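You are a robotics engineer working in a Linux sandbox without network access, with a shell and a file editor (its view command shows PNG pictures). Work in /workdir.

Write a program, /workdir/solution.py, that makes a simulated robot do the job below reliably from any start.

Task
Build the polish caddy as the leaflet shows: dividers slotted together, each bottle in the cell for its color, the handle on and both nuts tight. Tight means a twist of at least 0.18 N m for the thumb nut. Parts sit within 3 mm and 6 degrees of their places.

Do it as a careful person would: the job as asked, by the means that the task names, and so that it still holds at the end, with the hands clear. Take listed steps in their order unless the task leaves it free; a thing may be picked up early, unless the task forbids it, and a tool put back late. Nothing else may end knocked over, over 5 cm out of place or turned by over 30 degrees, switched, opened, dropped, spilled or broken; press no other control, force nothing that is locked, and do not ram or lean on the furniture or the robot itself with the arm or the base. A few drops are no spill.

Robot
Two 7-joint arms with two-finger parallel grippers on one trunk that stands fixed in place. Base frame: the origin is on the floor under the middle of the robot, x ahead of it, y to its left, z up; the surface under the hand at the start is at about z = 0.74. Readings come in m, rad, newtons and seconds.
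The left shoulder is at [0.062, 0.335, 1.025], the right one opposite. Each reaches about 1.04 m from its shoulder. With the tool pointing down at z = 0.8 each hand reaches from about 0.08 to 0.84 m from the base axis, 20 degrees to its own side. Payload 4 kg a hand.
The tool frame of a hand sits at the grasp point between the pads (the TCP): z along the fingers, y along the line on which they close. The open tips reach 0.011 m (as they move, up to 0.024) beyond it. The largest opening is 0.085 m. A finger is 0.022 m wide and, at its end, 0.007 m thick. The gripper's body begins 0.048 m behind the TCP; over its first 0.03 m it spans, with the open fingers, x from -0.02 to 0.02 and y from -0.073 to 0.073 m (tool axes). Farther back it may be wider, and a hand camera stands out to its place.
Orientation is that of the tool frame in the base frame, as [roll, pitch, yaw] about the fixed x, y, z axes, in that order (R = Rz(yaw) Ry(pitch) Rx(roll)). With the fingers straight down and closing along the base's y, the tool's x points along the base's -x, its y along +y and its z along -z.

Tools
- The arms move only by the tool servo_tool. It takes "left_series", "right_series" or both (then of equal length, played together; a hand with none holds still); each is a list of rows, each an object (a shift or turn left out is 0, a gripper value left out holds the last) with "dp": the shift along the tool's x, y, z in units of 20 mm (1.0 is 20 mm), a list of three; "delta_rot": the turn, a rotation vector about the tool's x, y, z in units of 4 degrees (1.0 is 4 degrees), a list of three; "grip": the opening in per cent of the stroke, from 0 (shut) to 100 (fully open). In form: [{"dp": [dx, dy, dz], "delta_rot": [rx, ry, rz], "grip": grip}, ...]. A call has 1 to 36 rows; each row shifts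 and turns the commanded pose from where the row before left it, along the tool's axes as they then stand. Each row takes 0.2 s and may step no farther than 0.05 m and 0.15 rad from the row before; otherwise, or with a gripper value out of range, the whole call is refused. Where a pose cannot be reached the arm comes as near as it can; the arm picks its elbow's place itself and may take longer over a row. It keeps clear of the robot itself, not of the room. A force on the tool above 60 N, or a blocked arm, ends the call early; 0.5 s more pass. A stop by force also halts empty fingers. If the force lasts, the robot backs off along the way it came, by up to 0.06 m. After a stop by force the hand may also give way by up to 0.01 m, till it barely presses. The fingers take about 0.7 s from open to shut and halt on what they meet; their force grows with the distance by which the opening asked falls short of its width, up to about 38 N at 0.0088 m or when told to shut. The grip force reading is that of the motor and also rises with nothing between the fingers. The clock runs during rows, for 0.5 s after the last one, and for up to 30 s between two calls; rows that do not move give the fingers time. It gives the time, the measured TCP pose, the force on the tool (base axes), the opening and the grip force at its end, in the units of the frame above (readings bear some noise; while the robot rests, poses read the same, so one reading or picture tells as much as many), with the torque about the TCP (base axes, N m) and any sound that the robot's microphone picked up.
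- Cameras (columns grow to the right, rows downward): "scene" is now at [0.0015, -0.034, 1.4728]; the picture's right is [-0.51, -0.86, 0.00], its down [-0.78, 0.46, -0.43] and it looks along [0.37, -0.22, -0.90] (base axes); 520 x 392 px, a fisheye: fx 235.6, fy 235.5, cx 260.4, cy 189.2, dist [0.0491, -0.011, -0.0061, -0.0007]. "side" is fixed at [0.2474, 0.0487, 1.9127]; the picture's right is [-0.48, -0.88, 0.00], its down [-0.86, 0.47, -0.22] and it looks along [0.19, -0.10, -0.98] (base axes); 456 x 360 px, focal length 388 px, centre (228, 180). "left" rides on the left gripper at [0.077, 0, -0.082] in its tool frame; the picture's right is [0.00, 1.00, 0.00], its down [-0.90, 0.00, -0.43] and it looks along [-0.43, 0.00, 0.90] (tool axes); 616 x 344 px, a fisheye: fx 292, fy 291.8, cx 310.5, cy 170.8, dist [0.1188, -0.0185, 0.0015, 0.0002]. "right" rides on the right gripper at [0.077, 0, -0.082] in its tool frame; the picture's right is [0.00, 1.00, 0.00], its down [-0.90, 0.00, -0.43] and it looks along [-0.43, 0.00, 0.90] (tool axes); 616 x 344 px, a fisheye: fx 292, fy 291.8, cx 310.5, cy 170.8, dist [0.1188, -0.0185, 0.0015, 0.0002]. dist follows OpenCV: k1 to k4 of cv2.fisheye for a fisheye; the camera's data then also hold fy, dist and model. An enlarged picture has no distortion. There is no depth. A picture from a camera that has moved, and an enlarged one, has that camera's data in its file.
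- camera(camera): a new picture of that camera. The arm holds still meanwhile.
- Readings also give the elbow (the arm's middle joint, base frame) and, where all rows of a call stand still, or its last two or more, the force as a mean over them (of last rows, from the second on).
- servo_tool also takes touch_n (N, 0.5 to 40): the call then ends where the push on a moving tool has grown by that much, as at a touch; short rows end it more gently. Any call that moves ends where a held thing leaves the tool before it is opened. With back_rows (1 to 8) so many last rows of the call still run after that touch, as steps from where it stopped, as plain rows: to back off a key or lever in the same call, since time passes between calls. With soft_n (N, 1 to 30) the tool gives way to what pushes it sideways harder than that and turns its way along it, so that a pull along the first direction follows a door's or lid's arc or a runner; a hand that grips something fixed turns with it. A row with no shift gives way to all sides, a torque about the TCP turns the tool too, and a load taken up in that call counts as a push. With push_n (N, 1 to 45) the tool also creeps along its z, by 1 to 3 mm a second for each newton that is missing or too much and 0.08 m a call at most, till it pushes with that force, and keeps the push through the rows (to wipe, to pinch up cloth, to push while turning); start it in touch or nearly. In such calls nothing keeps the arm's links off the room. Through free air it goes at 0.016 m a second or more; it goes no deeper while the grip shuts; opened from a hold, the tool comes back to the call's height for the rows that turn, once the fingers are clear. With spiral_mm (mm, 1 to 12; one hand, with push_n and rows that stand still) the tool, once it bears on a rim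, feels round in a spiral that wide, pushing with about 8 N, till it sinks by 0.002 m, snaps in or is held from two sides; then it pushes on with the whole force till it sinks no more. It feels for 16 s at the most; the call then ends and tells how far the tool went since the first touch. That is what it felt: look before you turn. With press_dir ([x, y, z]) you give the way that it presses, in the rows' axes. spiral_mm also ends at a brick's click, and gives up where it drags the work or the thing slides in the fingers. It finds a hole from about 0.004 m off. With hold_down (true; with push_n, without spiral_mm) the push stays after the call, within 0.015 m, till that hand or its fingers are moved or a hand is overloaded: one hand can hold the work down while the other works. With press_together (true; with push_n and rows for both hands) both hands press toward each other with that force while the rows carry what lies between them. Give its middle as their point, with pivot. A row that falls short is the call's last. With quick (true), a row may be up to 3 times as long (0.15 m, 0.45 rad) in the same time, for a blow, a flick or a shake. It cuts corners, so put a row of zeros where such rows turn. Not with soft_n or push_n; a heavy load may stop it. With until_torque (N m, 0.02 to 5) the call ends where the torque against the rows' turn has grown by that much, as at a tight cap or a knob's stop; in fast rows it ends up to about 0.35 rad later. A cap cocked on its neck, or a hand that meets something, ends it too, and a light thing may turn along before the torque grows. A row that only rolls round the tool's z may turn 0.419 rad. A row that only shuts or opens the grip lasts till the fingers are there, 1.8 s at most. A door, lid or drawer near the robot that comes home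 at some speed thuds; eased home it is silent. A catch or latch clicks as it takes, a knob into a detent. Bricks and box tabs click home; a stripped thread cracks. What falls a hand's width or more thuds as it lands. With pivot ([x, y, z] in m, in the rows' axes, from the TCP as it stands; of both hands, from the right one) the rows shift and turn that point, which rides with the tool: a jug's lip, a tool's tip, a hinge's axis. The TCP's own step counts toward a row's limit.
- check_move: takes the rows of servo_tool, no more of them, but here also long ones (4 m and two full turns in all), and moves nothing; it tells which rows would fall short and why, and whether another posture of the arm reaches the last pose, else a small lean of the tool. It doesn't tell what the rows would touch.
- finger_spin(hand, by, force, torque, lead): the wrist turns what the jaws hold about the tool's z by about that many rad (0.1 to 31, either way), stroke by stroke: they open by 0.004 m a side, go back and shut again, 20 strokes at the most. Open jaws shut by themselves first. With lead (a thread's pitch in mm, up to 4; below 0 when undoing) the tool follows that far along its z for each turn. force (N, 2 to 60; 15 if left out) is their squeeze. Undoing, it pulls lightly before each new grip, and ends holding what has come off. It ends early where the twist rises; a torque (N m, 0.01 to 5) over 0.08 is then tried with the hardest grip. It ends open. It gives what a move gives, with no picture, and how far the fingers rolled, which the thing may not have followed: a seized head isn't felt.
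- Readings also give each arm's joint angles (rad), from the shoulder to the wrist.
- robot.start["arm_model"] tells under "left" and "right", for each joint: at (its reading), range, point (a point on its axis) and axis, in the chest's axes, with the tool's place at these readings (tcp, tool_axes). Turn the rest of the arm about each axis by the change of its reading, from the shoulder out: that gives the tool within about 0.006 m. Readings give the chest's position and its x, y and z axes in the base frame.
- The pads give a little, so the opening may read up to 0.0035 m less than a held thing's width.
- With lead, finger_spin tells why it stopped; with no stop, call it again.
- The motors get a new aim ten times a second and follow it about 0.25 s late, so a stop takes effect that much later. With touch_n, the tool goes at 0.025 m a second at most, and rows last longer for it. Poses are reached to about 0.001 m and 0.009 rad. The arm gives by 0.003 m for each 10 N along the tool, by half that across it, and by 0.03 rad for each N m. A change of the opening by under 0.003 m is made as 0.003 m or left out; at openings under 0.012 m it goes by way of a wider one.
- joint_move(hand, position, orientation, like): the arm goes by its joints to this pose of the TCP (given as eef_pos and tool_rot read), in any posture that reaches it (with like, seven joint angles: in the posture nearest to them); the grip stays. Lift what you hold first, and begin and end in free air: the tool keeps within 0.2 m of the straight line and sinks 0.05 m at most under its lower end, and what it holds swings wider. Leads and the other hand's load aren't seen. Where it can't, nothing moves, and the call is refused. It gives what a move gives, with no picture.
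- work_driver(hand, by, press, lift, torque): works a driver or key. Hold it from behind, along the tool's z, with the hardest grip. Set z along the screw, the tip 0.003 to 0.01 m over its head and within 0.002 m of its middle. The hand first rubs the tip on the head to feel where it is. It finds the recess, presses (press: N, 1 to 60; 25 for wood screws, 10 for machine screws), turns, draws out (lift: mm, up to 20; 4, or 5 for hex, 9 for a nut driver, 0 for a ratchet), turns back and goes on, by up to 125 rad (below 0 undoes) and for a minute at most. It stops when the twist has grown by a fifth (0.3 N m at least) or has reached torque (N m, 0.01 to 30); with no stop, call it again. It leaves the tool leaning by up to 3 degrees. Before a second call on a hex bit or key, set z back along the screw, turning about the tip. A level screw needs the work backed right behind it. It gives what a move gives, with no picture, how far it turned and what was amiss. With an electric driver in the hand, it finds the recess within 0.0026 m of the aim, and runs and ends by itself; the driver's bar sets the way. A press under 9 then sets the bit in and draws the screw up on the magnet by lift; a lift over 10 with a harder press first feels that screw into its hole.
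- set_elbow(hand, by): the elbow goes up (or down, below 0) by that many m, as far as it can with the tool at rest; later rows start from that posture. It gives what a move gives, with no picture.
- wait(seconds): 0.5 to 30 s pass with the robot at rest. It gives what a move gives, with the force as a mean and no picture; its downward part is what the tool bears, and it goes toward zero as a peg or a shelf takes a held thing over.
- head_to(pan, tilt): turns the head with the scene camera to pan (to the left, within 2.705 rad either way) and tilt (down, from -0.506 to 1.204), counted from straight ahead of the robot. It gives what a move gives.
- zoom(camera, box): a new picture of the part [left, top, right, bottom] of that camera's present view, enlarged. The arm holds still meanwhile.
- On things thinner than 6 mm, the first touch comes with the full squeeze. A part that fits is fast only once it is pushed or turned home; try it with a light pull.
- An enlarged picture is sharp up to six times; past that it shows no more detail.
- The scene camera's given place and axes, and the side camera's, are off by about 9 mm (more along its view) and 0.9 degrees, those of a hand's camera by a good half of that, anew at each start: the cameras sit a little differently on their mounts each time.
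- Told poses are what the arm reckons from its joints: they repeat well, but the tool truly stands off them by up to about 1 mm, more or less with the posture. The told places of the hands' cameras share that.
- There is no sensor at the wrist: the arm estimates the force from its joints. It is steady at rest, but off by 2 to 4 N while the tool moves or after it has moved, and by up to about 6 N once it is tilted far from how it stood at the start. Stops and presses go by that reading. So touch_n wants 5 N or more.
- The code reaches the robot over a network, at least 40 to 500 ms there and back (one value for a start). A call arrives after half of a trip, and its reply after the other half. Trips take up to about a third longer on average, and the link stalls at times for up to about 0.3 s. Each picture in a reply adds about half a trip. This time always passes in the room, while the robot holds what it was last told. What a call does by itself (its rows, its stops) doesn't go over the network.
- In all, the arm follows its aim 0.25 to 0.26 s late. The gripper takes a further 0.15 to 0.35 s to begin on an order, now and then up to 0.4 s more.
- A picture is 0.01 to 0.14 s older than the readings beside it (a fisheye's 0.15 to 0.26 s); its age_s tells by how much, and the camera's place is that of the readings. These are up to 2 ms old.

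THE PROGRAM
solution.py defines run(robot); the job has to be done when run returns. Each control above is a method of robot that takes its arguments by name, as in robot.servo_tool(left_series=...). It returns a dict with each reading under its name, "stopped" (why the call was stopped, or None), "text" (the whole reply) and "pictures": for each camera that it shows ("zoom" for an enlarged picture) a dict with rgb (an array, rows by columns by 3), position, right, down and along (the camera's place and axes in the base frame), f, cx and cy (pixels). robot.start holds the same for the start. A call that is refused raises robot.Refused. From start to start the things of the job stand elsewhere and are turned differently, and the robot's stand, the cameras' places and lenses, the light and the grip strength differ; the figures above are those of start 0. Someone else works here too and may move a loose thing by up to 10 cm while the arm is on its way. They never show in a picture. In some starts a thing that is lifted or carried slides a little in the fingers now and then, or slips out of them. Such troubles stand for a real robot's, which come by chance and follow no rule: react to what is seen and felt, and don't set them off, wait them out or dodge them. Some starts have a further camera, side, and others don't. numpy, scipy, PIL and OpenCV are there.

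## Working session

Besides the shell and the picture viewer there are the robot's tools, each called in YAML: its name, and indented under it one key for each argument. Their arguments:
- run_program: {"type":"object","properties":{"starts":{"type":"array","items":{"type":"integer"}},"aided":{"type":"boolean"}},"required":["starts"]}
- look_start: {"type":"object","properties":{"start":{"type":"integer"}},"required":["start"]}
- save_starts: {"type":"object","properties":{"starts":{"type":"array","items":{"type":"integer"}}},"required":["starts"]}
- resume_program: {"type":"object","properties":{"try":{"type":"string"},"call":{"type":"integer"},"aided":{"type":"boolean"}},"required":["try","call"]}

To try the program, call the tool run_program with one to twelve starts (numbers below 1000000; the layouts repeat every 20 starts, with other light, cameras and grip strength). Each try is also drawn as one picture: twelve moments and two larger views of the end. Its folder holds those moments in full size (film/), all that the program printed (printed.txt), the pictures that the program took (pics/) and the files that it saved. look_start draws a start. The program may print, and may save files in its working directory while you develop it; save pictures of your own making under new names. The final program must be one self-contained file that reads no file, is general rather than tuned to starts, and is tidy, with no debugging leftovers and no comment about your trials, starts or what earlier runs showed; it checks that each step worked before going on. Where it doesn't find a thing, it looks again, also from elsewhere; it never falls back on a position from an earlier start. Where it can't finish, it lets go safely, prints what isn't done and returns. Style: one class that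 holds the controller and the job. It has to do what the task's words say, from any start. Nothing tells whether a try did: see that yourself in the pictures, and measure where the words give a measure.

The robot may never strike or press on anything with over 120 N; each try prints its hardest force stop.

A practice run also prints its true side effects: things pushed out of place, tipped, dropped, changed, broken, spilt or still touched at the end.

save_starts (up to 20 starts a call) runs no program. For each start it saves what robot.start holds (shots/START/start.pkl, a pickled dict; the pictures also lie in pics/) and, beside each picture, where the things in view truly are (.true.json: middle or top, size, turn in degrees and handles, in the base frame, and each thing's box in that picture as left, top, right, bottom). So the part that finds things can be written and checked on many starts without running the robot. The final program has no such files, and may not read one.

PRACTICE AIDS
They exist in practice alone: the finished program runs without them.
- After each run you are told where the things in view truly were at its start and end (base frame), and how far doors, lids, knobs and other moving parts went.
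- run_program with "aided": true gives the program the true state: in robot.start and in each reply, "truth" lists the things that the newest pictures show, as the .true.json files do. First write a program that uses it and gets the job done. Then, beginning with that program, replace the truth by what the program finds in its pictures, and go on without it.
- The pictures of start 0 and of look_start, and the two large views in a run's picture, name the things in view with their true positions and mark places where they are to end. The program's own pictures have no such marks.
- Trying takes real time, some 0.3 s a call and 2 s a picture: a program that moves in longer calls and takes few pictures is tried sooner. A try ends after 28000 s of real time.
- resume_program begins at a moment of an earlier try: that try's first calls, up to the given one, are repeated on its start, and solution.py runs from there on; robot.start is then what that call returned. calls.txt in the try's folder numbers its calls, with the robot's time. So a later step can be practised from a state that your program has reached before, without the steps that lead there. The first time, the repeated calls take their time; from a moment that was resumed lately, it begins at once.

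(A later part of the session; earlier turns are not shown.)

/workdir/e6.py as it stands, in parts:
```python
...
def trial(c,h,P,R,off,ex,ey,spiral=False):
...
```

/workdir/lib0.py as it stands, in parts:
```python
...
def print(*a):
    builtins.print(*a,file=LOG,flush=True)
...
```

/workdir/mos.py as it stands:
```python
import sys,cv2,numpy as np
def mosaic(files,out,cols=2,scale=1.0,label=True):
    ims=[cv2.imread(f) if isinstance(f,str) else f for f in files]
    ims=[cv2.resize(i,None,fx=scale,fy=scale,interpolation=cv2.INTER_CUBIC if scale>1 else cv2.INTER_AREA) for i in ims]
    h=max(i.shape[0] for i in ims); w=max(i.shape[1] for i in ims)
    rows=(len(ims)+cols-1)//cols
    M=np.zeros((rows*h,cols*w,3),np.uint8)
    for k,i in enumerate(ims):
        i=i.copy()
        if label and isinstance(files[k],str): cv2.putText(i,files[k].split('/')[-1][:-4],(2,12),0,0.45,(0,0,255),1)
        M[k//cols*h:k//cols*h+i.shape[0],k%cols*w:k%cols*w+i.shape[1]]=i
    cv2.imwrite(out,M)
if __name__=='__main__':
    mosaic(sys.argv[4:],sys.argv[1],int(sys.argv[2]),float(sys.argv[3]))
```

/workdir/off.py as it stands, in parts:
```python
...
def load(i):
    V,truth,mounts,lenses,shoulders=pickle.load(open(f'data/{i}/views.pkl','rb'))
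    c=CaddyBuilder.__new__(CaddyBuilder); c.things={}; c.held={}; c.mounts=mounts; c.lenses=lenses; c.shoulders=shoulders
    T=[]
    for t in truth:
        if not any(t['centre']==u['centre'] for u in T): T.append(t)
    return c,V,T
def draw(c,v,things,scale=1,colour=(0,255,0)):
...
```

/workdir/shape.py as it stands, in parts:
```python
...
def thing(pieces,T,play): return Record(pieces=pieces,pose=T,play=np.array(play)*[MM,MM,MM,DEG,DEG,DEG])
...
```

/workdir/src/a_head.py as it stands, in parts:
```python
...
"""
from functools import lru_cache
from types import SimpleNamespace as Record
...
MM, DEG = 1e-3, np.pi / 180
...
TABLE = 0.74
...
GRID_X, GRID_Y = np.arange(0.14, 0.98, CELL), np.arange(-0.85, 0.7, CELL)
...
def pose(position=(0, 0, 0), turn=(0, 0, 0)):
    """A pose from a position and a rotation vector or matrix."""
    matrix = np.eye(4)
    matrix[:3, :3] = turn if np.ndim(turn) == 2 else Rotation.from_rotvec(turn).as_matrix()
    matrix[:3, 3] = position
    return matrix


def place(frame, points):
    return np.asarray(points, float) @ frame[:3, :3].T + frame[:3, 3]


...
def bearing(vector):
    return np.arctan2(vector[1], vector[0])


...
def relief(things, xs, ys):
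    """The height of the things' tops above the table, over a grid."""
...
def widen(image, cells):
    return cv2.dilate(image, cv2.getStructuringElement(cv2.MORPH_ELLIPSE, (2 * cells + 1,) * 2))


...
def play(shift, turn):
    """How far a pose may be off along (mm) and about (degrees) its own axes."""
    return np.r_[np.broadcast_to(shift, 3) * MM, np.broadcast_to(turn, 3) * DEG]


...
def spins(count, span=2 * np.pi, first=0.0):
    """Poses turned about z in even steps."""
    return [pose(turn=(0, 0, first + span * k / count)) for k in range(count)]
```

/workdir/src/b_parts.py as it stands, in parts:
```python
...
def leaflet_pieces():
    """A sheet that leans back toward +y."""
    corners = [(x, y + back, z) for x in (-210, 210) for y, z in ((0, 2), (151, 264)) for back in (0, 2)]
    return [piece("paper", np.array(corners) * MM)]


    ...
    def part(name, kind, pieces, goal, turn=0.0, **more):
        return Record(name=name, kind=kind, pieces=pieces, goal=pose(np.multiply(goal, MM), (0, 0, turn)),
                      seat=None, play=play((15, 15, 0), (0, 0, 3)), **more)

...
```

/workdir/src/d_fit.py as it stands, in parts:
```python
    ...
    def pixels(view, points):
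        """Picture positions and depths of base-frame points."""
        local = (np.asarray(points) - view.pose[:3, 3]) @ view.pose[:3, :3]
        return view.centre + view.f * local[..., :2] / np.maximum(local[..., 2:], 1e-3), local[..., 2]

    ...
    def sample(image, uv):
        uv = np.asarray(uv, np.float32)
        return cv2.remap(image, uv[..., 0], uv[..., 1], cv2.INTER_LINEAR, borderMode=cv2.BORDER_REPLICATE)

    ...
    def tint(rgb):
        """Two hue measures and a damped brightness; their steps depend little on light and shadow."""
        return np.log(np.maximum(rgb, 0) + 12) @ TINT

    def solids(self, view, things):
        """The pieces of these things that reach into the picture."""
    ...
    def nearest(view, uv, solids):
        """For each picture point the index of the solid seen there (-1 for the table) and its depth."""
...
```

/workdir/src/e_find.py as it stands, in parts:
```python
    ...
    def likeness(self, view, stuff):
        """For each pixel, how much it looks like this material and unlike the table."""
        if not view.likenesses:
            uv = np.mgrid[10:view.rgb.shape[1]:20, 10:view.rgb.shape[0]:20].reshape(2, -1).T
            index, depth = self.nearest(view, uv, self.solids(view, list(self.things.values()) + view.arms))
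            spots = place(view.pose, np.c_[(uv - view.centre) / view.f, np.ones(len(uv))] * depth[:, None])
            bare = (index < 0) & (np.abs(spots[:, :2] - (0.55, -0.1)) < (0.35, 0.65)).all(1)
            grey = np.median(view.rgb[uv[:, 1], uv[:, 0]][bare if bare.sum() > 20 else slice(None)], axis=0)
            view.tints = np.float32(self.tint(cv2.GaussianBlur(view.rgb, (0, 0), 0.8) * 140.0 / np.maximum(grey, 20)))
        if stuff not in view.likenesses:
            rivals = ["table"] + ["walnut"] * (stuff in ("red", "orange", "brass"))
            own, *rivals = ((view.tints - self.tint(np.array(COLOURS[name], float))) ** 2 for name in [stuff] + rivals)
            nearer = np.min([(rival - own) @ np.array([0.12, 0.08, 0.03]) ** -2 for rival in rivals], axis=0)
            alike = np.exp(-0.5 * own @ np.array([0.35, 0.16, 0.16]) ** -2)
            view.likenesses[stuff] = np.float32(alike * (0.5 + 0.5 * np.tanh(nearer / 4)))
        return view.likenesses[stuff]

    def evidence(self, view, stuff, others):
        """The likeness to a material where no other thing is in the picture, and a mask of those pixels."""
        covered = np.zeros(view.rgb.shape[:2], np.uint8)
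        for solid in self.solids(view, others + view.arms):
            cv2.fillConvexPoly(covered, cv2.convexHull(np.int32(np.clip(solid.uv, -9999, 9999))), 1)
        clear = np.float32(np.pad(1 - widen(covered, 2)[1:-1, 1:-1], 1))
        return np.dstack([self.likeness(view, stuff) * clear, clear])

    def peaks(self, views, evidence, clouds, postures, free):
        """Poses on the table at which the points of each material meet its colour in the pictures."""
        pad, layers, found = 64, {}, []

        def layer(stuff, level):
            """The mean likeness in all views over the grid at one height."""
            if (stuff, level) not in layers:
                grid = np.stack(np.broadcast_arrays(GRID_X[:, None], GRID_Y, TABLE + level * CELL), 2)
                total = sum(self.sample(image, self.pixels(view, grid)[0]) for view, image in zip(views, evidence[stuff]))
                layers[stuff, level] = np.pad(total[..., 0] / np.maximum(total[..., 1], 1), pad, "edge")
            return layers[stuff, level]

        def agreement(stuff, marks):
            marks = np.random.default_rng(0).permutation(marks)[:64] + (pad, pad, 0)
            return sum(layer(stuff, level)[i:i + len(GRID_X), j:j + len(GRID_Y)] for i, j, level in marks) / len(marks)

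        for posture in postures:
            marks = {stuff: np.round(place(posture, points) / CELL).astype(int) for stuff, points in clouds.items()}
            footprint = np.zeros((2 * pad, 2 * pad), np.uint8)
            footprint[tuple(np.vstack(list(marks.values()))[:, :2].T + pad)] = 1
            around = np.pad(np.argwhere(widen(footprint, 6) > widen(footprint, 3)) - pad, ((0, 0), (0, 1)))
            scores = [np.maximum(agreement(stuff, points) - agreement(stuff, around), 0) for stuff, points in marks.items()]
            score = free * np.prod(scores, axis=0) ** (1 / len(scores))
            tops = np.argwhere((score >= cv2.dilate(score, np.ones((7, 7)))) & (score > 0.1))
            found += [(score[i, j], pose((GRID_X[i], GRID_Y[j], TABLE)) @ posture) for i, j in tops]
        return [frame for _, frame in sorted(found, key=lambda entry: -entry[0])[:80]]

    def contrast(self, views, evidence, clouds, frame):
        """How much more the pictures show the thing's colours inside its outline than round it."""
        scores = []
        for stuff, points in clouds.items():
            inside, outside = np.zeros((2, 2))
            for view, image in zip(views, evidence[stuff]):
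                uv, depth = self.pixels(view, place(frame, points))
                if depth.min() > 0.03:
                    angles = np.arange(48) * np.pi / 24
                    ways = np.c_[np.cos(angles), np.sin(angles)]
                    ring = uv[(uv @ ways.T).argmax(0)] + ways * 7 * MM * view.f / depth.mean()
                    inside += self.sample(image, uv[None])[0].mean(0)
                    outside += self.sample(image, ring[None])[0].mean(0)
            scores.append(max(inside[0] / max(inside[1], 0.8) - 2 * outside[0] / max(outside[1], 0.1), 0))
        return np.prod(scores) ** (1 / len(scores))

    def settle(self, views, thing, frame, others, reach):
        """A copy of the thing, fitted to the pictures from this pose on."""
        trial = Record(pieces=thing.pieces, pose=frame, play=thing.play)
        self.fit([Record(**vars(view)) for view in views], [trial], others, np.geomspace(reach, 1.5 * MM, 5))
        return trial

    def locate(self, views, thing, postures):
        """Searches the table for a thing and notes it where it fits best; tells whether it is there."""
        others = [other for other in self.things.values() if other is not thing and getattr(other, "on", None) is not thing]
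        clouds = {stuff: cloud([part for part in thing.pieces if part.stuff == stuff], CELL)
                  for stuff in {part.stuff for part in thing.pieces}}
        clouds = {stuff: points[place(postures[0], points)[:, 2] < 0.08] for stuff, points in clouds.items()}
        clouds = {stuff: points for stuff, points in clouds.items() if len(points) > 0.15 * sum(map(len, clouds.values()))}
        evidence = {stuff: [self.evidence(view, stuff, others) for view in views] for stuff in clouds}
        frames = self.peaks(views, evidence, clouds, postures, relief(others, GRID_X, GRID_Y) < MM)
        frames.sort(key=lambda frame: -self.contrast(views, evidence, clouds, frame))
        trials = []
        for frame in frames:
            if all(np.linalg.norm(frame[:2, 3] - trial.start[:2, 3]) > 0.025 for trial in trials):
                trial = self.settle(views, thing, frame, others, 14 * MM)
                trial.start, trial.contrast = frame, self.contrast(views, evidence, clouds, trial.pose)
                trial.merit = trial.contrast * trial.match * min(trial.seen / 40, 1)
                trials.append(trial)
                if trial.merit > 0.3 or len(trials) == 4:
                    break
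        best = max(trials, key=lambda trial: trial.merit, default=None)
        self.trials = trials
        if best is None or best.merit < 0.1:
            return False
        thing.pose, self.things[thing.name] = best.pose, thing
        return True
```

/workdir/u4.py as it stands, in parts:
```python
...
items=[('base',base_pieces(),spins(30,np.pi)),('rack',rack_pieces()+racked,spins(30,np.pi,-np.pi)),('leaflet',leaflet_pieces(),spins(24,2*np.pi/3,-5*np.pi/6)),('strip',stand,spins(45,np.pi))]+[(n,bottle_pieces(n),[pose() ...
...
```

View /workdir/v/a.png

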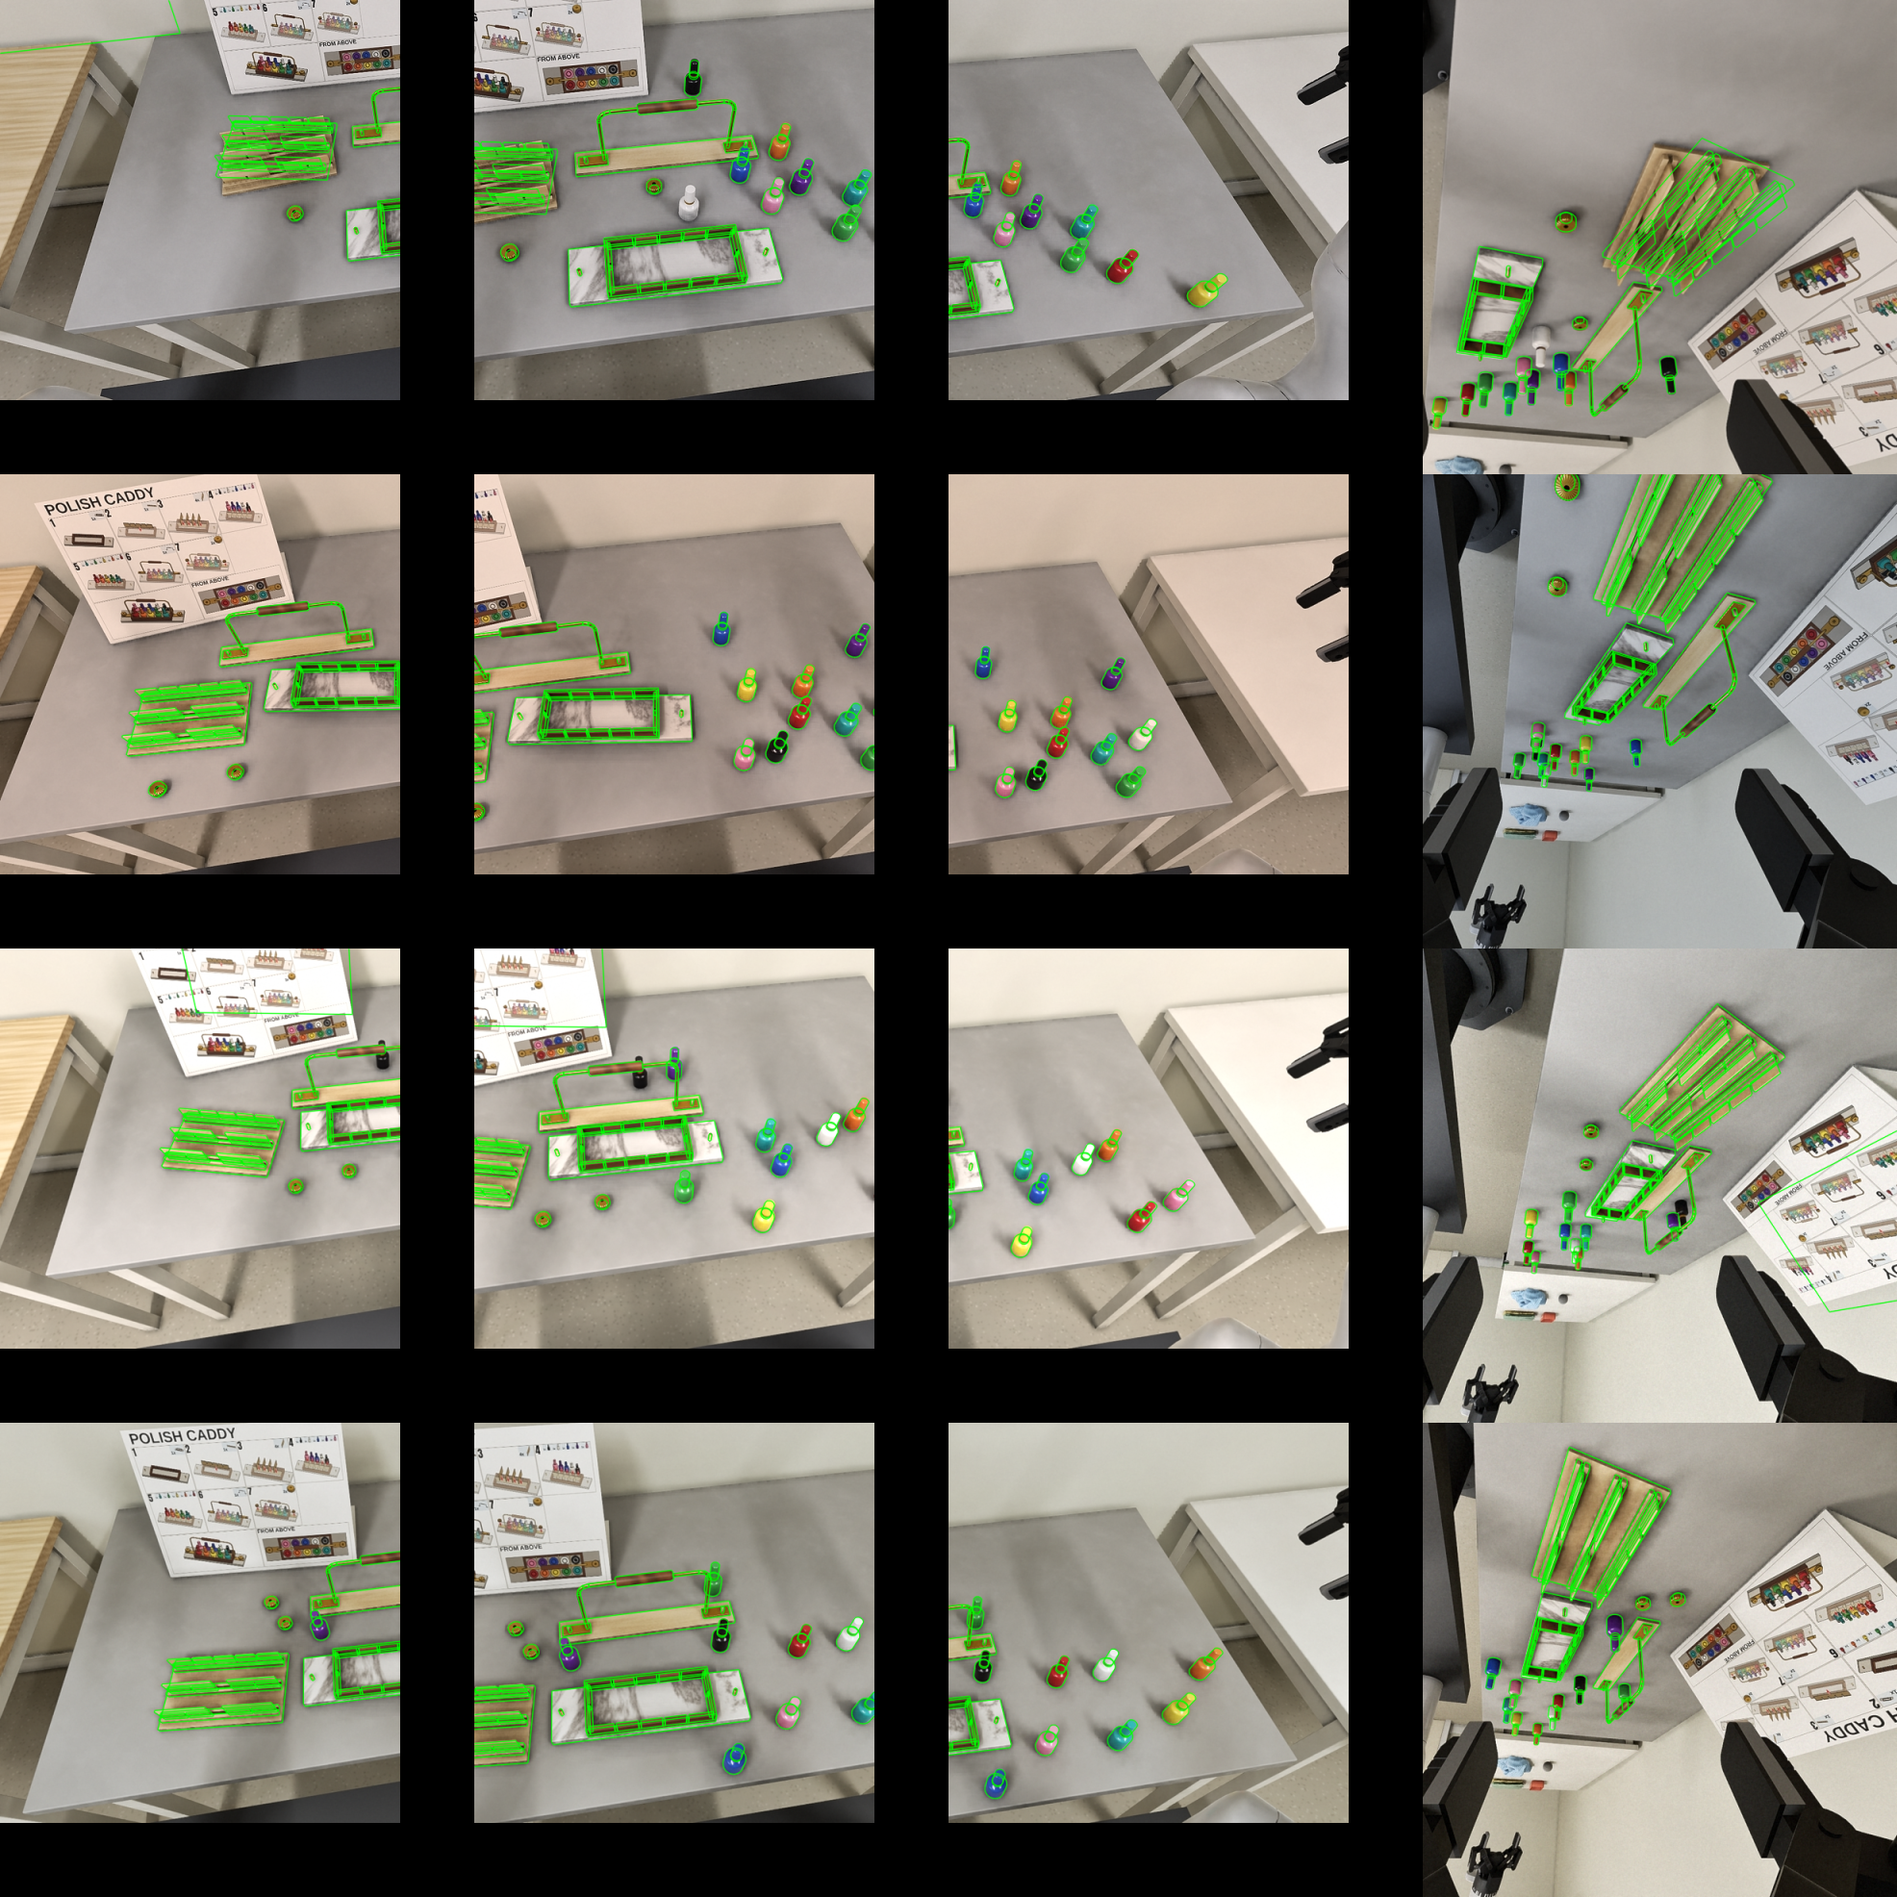

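```bash
cd /workdir; python3 - <<'E'
s=open('/workdir/src/e_find.py').read()
a=s.index('    def evidence'); b=s.index('    def peaks')
s=s[:a]+'''    def evidence(self, view, stuff, others):
        """The likeness to a material where the table could be seen in the picture, and a mask of those pixels."""
        covered = np.zeros(view.rgb.shape[:2], np.uint8)
        for solid in self.solids(view, others + view.arms):
            cv2.fillConvexPoly(covered, cv2.convexHull(np.int32(np.clip(solid.uv, -9999, 9999))), 1)
        clear = np.float32(np.pad((view.ground * (1 - widen(covered, 1)))[1:-1, 1:-1], 1))
        return np.dstack([self.likeness(view, stuff) * clear, clear])

'''+s[b:]
a=s.index('    def contrast'); b=s.index('    def settle')
s=s[:a]+'''    def contrast(self, views, evidence, clouds, corners, frame):
        """How much more the pictures show the thing's colours inside its outline than round it."""
        inside, outside = np.zeros((2, len(clouds), 2))
        for k, view in enumerate(views):
            uv, depth = self.pixels(view, place(frame, corners))
            if depth.min() > 0.03:
                gap = 7 * MM * view.f / depth.mean() * np.array([(np.cos(a), np.sin(a)) for a in np.arange(8) * np.pi / 4])
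                ring = cv2.convexHull(np.float32(uv[:, None] + gap).reshape(-1, 2))[:, 0]
                marks = np.r_[0, np.cumsum(np.linalg.norm(np.roll(ring, -1, 0) - ring, axis=1))]
                ring = np.stack([np.interp(np.linspace(0, marks[-1], 64), marks[:-1], u, period=marks[-1]) for u in ring.T], 1)
                for j, (stuff, points) in enumerate(clouds.items()):
                    inside[j] += self.sample(evidence[stuff][k], self.pixels(view, place(frame, points))[0][None])[0].mean(0)
                    outside[j] += self.sample(evidence[stuff][k], ring[None])[0].mean(0)
        scores = inside[:, 0] / np.maximum(inside[:, 1], 0.8) - 2 * outside[:, 0] / np.maximum(outside[:, 1], 0.1)
        return np.prod(np.maximum(scores, 0)) ** (1 / len(scores))

'''+s[b:]
s=s.replace('''        clouds = {stuff: points for stuff, points in clouds.items() if len(points) > 0.15 * sum(map(len, clouds.values()))}
''','''        clouds = {stuff: np.random.default_rng(0).permutation(points)[:200] for stuff, points in clouds.items()
                  if len(points) > 0.15 * sum(map(len, clouds.values()))}
        corners = np.vstack([part.points for part in thing.pieces])
        corners = corners[ConvexHull(corners).vertices]
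''')
s=s.replace('evidence, clouds, frame)','evidence, clouds, corners, frame)').replace('evidence, clouds, trial.pose)','evidence, clouds, corners, trial.pose)')
s=s.replace('''np.linalg.norm(frame[:2, 3] - trial.start[:2, 3]) > 0.025 for''','''np.abs(place(frame - trial.start, corners)).max() > 0.012 for''').replace('len(trials) == 4','len(trials) == 6')
s=s.replace('''marks = np.random.default_rng(0).permutation(marks)[:64] + (pad, pad, 0)''','''marks = marks[::len(marks) // 64 + 1] + (pad, pad, 0)''')
s=s.replace('''            footprint[tuple(np.vstack(list(marks.values()))[:, :2].T + pad)] = 1
''','''            cv2.fillConvexPoly(footprint, cv2.convexHull(np.int32(np.vstack(list(marks.values()))[:, 1::-1] + pad)), 1)
''')
a=s.index('        if not view.likenesses'); b=s.index('        if stuff not in view.likenesses')
s=s[:a]+'''        if not view.likenesses:
            uv = np.stack(np.meshgrid(*map(np.arange, view.rgb.shape[1::-1])), 2)
            rays = np.dstack([(uv - view.centre) / view.f, np.ones(uv.shape[:2])]) @ view.pose[:3, :3].T
            x, y = (view.pose[:2, 3] + rays[..., :2] * (TABLE - view.pose[2, 3]) / np.minimum(rays[..., 2:], -1e-3)).transpose(2, 0, 1)
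            view.ground = (x > GRID_X[0] - 0.04) & (x < GRID_X[-1]) & (y > GRID_Y[0]) & (y < GRID_Y[-1])
            uv = uv[10::20, 10::20].reshape(-1, 2)
            bare = self.nearest(view, uv, self.solids(view, list(self.things.values()) + view.arms))[0] < 0
            bare &= ((np.abs(x - 0.55) < 0.35) & (np.abs(y + 0.1) < 0.65))[uv[:, 1], uv[:, 0]]
            grey = np.median(view.rgb[uv[:, 1], uv[:, 0]][bare if bare.sum() > 20 else slice(None)], axis=0)
            view.tints = np.float32(self.tint(cv2.GaussianBlur(view.rgb, (0, 0), 0.8) * 140.0 / np.maximum(grey, 20)))
'''+s[b:]
s=s.replace('''        clear = np.float32(np.pad((view.ground''','''        likeness = self.likeness(view, stuff)
        clear = np.float32(np.pad((view.ground''').replace('np.dstack([self.likeness(view, stuff) * clear','np.dstack([likeness * clear')
open('/workdir/src/e_find.py','w').write(s)
E
export OMP_NUM_THREADS=1 OPENBLAS_NUM_THREADS=1; (python3 u4.py 0 2 7 9 11 1 3 4 5 6 > /tmp/a.txt 2>&1 & python3 u4.py 12 13 14 15 19 8 10 16 17 > /tmp/b.txt 2>&1; wait); cat /tmp/a.txt /tmp/b.txt
```

```text
0 bas 55/90 rac 52/16,81/92 lea 48/98 str 49/91 red 58/65 ora 64/86 yel 67/76 gre 62/79 tea 58/66 pin 82/89 pur 59/71 blu 67/77 whi 55/77 bla 69/71 nut 65/97 nut 58/96 worst 2 7s
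2 bas 57/78 rac 82/78 lea 50/92 str 57/84 red 52/58 ora 65/90 yel 68/86 gre 59/52 tea 56/66 pin 74/81 pur 51/56 blu 70/65 whi 60/79 bla 68/60 nut 67/97 nut 64/98 worst 3 7s
7 bas 50/89 rac 85/88 lea 38/28,21/18 str 58/88 red 53/77 ora 64/95 yel 74/98 gre 64/82 tea 57/64 pin 87/79 pur 58/55 blu 69/91 whi!!! 45/19,30/25,19/17,18/17 bla 65/79 nut!!! 12/24,7/29 nut!!! 12/24,7/29 worst 5 8s
9 bas 56/84 rac 83/85 lea!!! 12/26,32/25,23/15,16/16 str 52/87 red 54/79 ora 65/96 yel 78/97 gre 66/96 tea 57/78 pin 85/92 pur 61/71 blu 70/86 whi 36/34,41/64 bla 68/88 nut 58/97 nut 59/98 worst 6 8s
11 bas 43/68,42/73 rac 86/89 lea 47/93 str 50/78 red 52/68 ora 57/83 yel 68/91 gre 59/77 tea 54/67 pin 86/84 pur 54/70 blu 70/70 whi 67/87 bla 66/68 nut 52/91 nut 40/94 worst 2 7s
1 bas 50/75 rac 85/72 lea 41/12,16/12 str!!! 29/5,29/5,19/25,31/9 red 53/66 ora 60/80 yel 75/83 gre 63/83 tea 59/68 pin 87/86 pur 58/73 blu 67/86 whi 77/87 bla 64/72 nut 64/27,57/100 nut 64/27,47/51 worst 1 9s
3 bas 50/74 rac 83/93 lea 47/96 str 46/81 red 52/72 ora 60/92 yel 70/85 gre 60/80 tea 53/70 pin 84/85 pur 56/68 blu 59/73 whi 70/63 bla 58/73 nut 50/91 nut 52/95 worst 4 7s
4 bas 49/81 rac 85/85 lea 36/95 str 51/82 red 55/82 ora 62/90 yel 71/93 gre 61/83 tea 56/70 pin 87/94 pur 62/84 blu 69/78 whi 76/88 bla 68/73 nut 53/99 nut 53/99 worst 2 7s
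5 bas 47/79 rac 84/81 lea!!! 35/17,29/20,26/27,28/13 str 63/80 red 56/71 ora 65/75 yel 75/85 gre 65/70 tea 57/61 pin 82/88 pur 56/72 blu 66/60 whi 84/66 bla 70/78 nut 56/82 nut 53/93 worst 2 8s
6 bas 50/73 rac 86/97 lea 36/52,36/47 str 51/78 red 49/70 ora 60/96 yel 72/92 gre 62/87 tea 61/78 pin 84/95 pur 51/67 blu 75/74 whi 45/22,52/30 bla 73/66 nut 58/94 nut 51/91 worst 136 8s
12 bas 57/74 rac 81/90 lea!!! 31/13,33/21,30/12,31/15 str 60/80 red 49/52 ora 65/78 yel 74/86 gre 64/72 tea 55/56 pin 75/87 pur 55/67 blu 64/76 whi 45/56,24/19 bla 70/63 nut 56/80 nut 61/90 worst 5 8s
13 bas 51/74 rac 85/84 lea 47/23,46/88 str 57/80 red 46/61 ora 58/84 yel 63/94 gre 60/74 tea 50/72 pin 69/79 pur 41/64,3/9 blu 64/79 whi 71/69 bla 70/70 nut 55/96 nut 51/94 worst 5 7s
14 bas 55/81 rac 85/75 lea!!! 33/19,30/13,15/14,26/15 str 55/82 red 51/66 ora 59/89 yel 68/86 gre 60/80 tea 53/58 pin 81/92 pur 61/71 blu 69/70 whi 71/89 bla 64/62 nut 59/96 nut 52/95 worst 4 8s
15 bas 53/76 rac 80/80 lea 42/91 str 45/3,49/78 red 53/62 ora 59/71 yel 75/90 gre 61/73 tea 51/70 pin 81/84 pur 56/71 blu 64/72 whi 70/84 bla 71/75 nut 53/92 nut 59/98 worst 2 7s
19 bas 50/74 rac 82/86 lea!!! 31/23,31/24,35/27,28/23 str 43/2,41/3 red 53/68 ora 63/92 yel 71/85 gre 58/73 tea 52/31,0/14 pin 81/89 pur 53/71 blu 62/75 whi 70/86 bla 65/85 nut 58/93 nut 54/99 worst 6 8s
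8 bas 48/71 rac 84/91 lea 31/8,25/38 str 55/73 red 57/67 ora 68/74 yel 70/89 gre 62/82 tea 56/71 pin 86/93 pur 50/66 blu 69/76 whi 69/89 bla 64/69 nut 58/85 nut 57/89 worst 2 8s
10 bas 55/86 rac 83/94 lea 47/95 str 42/82 red 51/74 ora 61/94 yel 70/89 gre 62/75 tea 56/75 pin 79/91 pur 64/57 blu 68/75 whi 58/55 bla 65/77 nut 59/96 nut 52/91 worst 6 7s
16 bas 52/80 rac 84/92 lea!!! 35/23,38/20,26/23,22/42 str 36/85 red 50/81 ora 60/88 yel 66/91 gre 60/88 tea 54/69 pin 80/94 pur 57/67 blu 68/84 whi 59/90 bla 68/78 nut 59/92 nut 54/94 worst 4 7s
17 bas 53/83 rac 65/23,84/89 lea 11/44,47/95 str 44/80 red 57/79 ora 62/90 yel 72/92 gre 63/81 tea 65/61 pin 78/88 pur 57/70 blu 68/84 whi 74/88 bla 71/81 nut 65/97 nut 51/97 worst 4 7s
```

```bash
cd /workdir; cat > u8.py <<'E'
from off import *
ims=[]
for i in map(int,sys.argv[1:]):
    c,_,T=load(i); V,bp=pickle.load(open(f'v/cal_{i}.pkl','rb'))
    views=[v for v in V if v.tag in('scene','rest_left','rest_right')]
    for v in views: v.play=play(3,0.3); v.mount=None; v.likenesses={}
    t=Record(name='l',pieces=leaflet_pieces(),play=play((20,20,0),(0,0,8)))
    c.locate(views,t,spins(24,2*np.pi/3,-5*np.pi/6))
    print(i,[(u.start[:2,3].round(2),round(bearing(u.start[:3,0])/DEG),round(u.contrast,2),round(u.match,2)) for u in c.trials])
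    for v in (views[0],views[1],views[3],views[4]):
        e=c.evidence(v,'paper',[]); w=Record(**vars(v)); w.rgb=np.uint8(np.dstack([e[...,0],e[...,0],np.maximum(e[...,0],0.4*(1-e[...,1]))])*255)
        ims.append(draw(c,w,[Record(pieces=t.pieces,pose=u.start) for u in c.trials]))
mosaic(ims,'v/a.png',4,0.55)
E
python3 u8.py 5 9 14 19
```

```text
5 [(array([0.68, 0.23]), -75, np.float64(0.35), np.float64(0.17)), (array([0.72, 0.21]), -95, np.float64(0.29), np.float64(0.2)), (array([0.77, 0.24]), -95, np.float64(0.26), np.float64(0.27)), (array([0.66, 0.21]), -60, np.float64(0.29), np.float64(0.13)), (array([0.7 , 0.21]), -65, np.float64(0.29), np.float64(0.13)), (array([0.66, 0.19]), -45, np.float64(0.27), np.float64(0.14))]
9 [(array([0.77, 0.17]), -80, np.float64(0.12), np.float64(0.26)), (array([0.78, 0.15]), -80, np.float64(0.32), np.float64(0.25)), (array([0.78, 0.15]), -75, np.float64(0.23), np.float64(0.15)), (array([0.75, 0.45]), -150, np.float64(0.16), np.float64(0.16)), (array([0.7 , 0.17]), -80, np.float64(0.12), np.float64(0.54)), (array([0.7 , 0.14]), -75, np.float64(0.15), np.float64(0.46))]
14 [(array([0.74, 0.17]), -90, np.float64(0.33), np.float64(0.19)), (array([0.67, 0.17]), -60, np.float64(0.3), np.float64(0.13)), (array([0.8 , 0.18]), -115, np.float64(0.15), np.float64(0.14)), (array([0.7 , 0.17]), -65, np.float64(0.26), np.float64(0.15)), (array([0.78, 0.2 ]), -95, np.float64(0.31), np.float64(0.27)), (array([0.78, 0.16]), -120, np.float64(0.15), np.float64(0.14))]
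19 [(array([0.78, 0.14]), -90, np.float64(0.31), np.float64(0.23)), (array([0.79, 0.17]), -90, np.float64(0.31), np.float64(0.24)), (array([0.78, 0.16]), -85, np.float64(0.35), np.float64(0.27)), (array([0.79, 0.17]), -95, np.float64(0.28), np.float64(0.23)), (array([0.78, 0.09]), -90, np.float64(0.13), np.float64(0.22)), (array([0.78, 0.11]), -90, np.float64(0.17), np.float64(0.27))]
```

View /workdir/v/a.png

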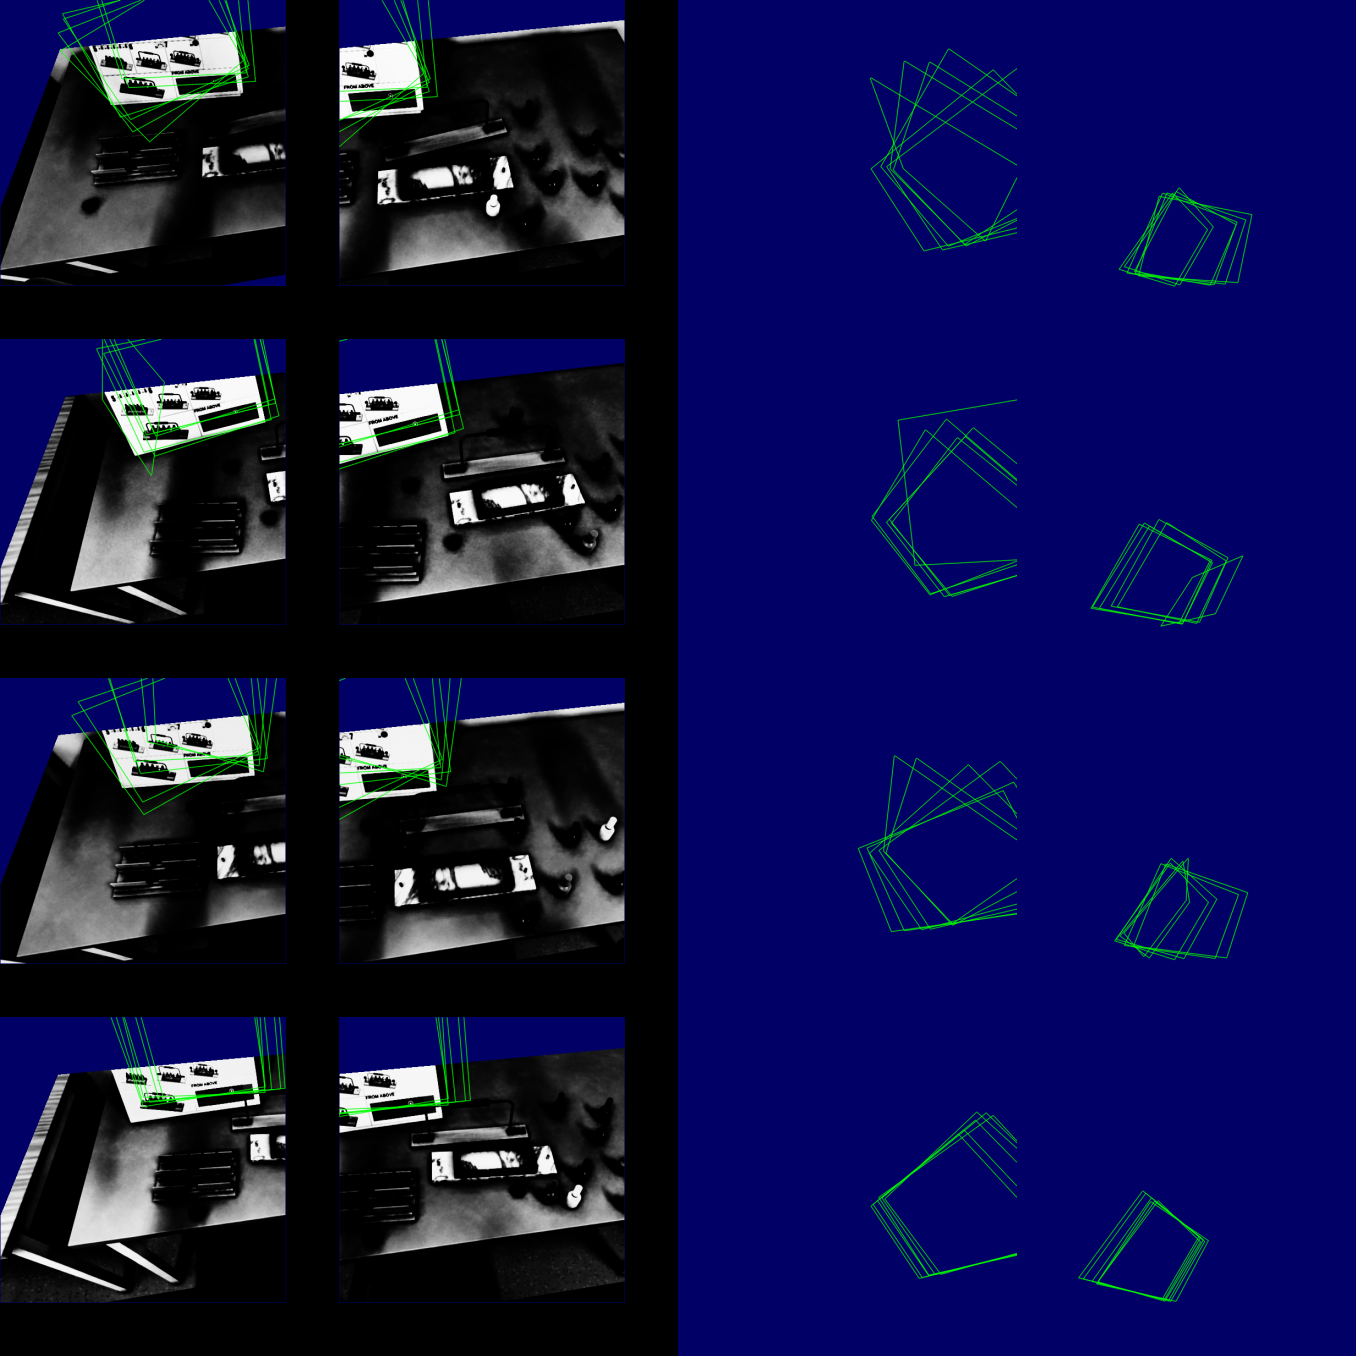

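```bash
cd /workdir; python3 - <<'E'
s=open('/workdir/src/e_find.py').read()
s=s.replace('''            cv2.fillConvexPoly(covered, cv2.convexHull(np.int32(np.clip(solid.uv, -9999, 9999))), 1)
''','''            if solid.depth.min() > 0.01:
                cv2.fillConvexPoly(covered, cv2.convexHull(np.int32(solid.uv)), 1)
''')
s=s.replace('''        scores = inside[:, 0] / np.maximum(inside[:, 1], 0.8) - 2 * outside[:, 0] / np.maximum(outside[:, 1], 0.1)
        return np.prod(np.maximum(scores, 0)) ** (1 / len(scores))
''','''        return np.mean(inside[:, 0] / np.maximum(inside[:, 1], 0.8) - 2 * outside[:, 0] / np.maximum(outside[:, 1], 0.1))
''')
a=s.index('        frames = self.peaks')
s=s[:a]+'''        contrast = partial(self.contrast, views, evidence, clouds, corners)
        frames = self.peaks(views, evidence, clouds, postures, relief(others, GRID_X, GRID_Y) < MM)
        trials = []
        for frame in sorted(frames, key=contrast, reverse=True)[:8]:
            frame = climb(contrast, frame, np.abs(corners).max())
            if all(np.abs(place(frame - trial.start, corners)).max() > 0.008 for trial in trials):
                trial = self.settle(views, thing, frame, others, 14 * MM)
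                trial.start, trial.contrast = frame, contrast(trial.pose)
                trial.merit = trial.contrast * trial.match * min(trial.seen / 40, 1)
                trials.append(trial)
                if trial.merit > 0.3:
                    break
        best = max(trials, key=lambda trial: trial.merit, default=None)
        self.trials = trials
        if best is None or best.merit < 0.16:
            return False
        thing.pose, self.things[thing.name] = best.pose, thing
        return True
'''
open('/workdir/src/e_find.py','w').write(s)
s=open('/workdir/src/a_head.py').read()
s=s.replace('import lru_cache','import lru_cache, partial')
s+='''

def climb(score, frame, size):
    """Slides and turns a pose on the table while its score rises."""
    best = score(frame)
    for step in np.repeat([16 * MM, 8 * MM, 4 * MM], 6):
        for x, y, turn in np.vstack([np.eye(3), -np.eye(3)]) * (step, step, step / max(size, 0.1)):
            trial = pose(frame[:3, 3] + (x, y, 0), pose(turn=(0, 0, turn))[:3, :3] @ frame[:3, :3])
            if (value := score(trial)) > best:
                best, frame = value, trial
    return frame
'''
open('/workdir/src/a_head.py','w').write(s)
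E
export OMP_NUM_THREADS=1 OPENBLAS_NUM_THREADS=1; (python3 u4.py 0 2 7 9 11 1 3 4 5 6 > /tmp/a.txt 2>&1 & python3 u4.py 12 13 14 15 19 8 10 16 17 > /tmp/b.txt 2>&1; wait); cat /tmp/a.txt /tmp/b.txt
```

```text
0 bas 51/90 rac 78/92 lea 47/98 str 50/91 red 47/67 ora 56/83 yel 56/77 gre 60/77 tea 54/70 pin 76/89 pur 54/83 blu 64/78 whi 38/76,22/18 bla 66/80 nut 58/96 nut 54/95 worst 2 10s
2 bas 50/78 rac 81/79 lea 30/15,48/92 str 60/84 red 43/59 ora 59/90 yel 62/85 gre 45/51,11/22 tea 51/66 pin 55/80 pur 51/57,11/18 blu 68/65 whi 52/79 bla 65/58 nut 56/97 nut 52/96 worst 2 10s
7 bas 47/89 rac 85/88 lea!!! 29/18,31/17,28/28,23/19 str 57/88 red 51/75 ora 59/96 yel 67/98 gre 58/85 tea 56/65 pin 73/78 pur 54/85 blu 62/91 whi 49/91 bla 62/84 nut 45/94 nut 41/90 worst 2 10s
9 bas 53/84 rac 77/86 lea 20/23,26/6 str 54/87 red 48/78 ora 55/99 yel 68/97 gre 58/97 tea 50/75 pin 77/93 pur 54/71 blu 64/86 whi!!! 25/63,21/19,28/15,6/16 bla 65/86 nut 51/97 nut 50/98 worst 4 11s
11 bas 43/72 rac 87/88 lea 39/93 str 52/78 red 41/68 ora 54/81 yel 63/93 gre 55/77 tea 51/67 pin 75/85 pur 50/71 blu 62/69 whi 55/87 bla 64/70 nut 45/90 nut 36/95 worst 2 8s
1 bas 46/75 rac 86/87 lea!!! 22/18,29/18,8/16,25/24 str 33/27,41/78 red 49/67 ora 47/79 yel 67/84 gre 55/81 tea 47/74 pin 80/86 pur 54/74 blu 62/80 whi 60/86 bla 62/71 nut 52/96 nut 44/91 worst 1 10s
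3 bas 47/74 rac 80/94 lea 45/96 str 50/82 red 47/72 ora 54/80 yel 53/86 gre 55/82 tea 49/68 pin 77/83 pur 51/71 blu 52/74 whi 64/91 bla 58/73 nut 47/95 nut 41/91 worst 4 9s
4 bas 47/81 rac 86/86 lea 35/95 str 52/82 red 51/83 ora 59/91 yel 68/93 gre 50/83 tea 53/66 pin 80/94 pur 54/84 blu 56/77 whi 60/88 bla 64/76 nut 50/98 nut 50/99 worst 2 9s
5 bas 45/79 rac 84/81 lea!!! 30/9,23/1,27/5,23/12 str 62/80 red 45/71 ora 58/76 yel 66/86 gre 54/70 tea 46/60,7/11 pin 74/89 pur 47/77 blu 60/72 whi 46/66,16/16 bla 63/79 nut 45/91 nut 33/82 worst 2 12s
6 bas 49/73 rac 87/97 lea 33/44,32/44 str 53/78 red 46/73 ora 57/96 yel 64/94 gre 58/89 tea 51/76 pin 80/93 pur 51/66 blu 63/73 whi 58/47,51/88 bla 67/66 nut 50/95 nut 47/92 worst 4 11s
12 bas 50/74 rac 76/90 lea 46/92 str 60/80 red 33/53 ora 58/80 yel 69/88 gre 53/74 tea 36/54 pin 68/82 pur 47/67 blu 61/80 whi!!! 23/55,14/25,14/28,7/17 bla 62/62 nut 52/89 nut 45/80 worst 4 10s
13 bas 49/74 rac 83/84 lea 45/88 str 59/80 red 42/60 ora 50/83 yel 61/95 gre 53/75 tea 48/74 pin 64/83 pur 46/66 blu 59/80 whi 56/93 bla 62/77 nut 49/96 nut 47/97 worst 5 8s
14 bas 47/81 rac 81/75 lea!!! 29/6,27/6,36/12,13/34 str 56/82 red 47/66 ora 55/88 yel 58/86 gre 56/80 tea 45/59 pin 75/91 pur 50/69 blu 57/69 whi 62/89 bla 61/60 nut 53/97 nut 47/95 worst 3 9s
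15 bas 51/76 rac 72/80 lea 42/91 str 49/78 red 45/63 ora 50/74 yel 64/90 gre 58/75 tea 47/71 pin 76/84 pur 50/71 blu 60/72 whi 56/86 bla 64/76 nut 49/93 nut 51/98 worst 2 9s
19 bas 48/74 rac 81/88 lea 45/89 str 53/79 red 48/68 ora 58/93 yel 59/86 gre 52/70 tea 50/65 pin 81/90 pur 50/74 blu 52/74 whi 54/86 bla 51/85 nut 48/96 nut 47/94 worst 3 8s
8 bas 46/71 rac 85/93 lea 29/38,23/42 str 56/73 red 50/66 ora 57/73 yel 71/89 gre 59/83 tea 52/72 pin 81/91 pur 46/67 blu 64/78 whi 54/89 bla 62/67 nut 50/87 nut 49/89 worst 1 10s
10 bas 52/86 rac 82/94 lea!!! 28/43,30/17,29/42,24/30 str 44/82 red 48/73 ora 59/94 yel 58/87 gre 55/74 tea 50/75 pin 75/91 pur 53/81 blu 62/80 whi 48/87 bla 64/75 nut 50/94 nut 44/92 worst 6 10s
16 bas 52/80 rac 82/92 lea 43/90 str 46/85 red 47/82 ora 56/89 yel 59/90 gre 59/89 tea 53/66 pin 76/92 pur 51/71 blu 64/82 whi 51/88 bla 66/79 nut 51/92 nut 49/96 worst 4 8s
17 bas 49/83 rac 84/89 lea 45/94 str 48/80 red 49/83 ora 57/90 yel 66/91 gre 56/85 tea 47/63 pin 71/88 pur 48/69 blu 64/86 whi 57/87 bla 65/77 nut 54/97 nut 46/97 worst 4 8s
```

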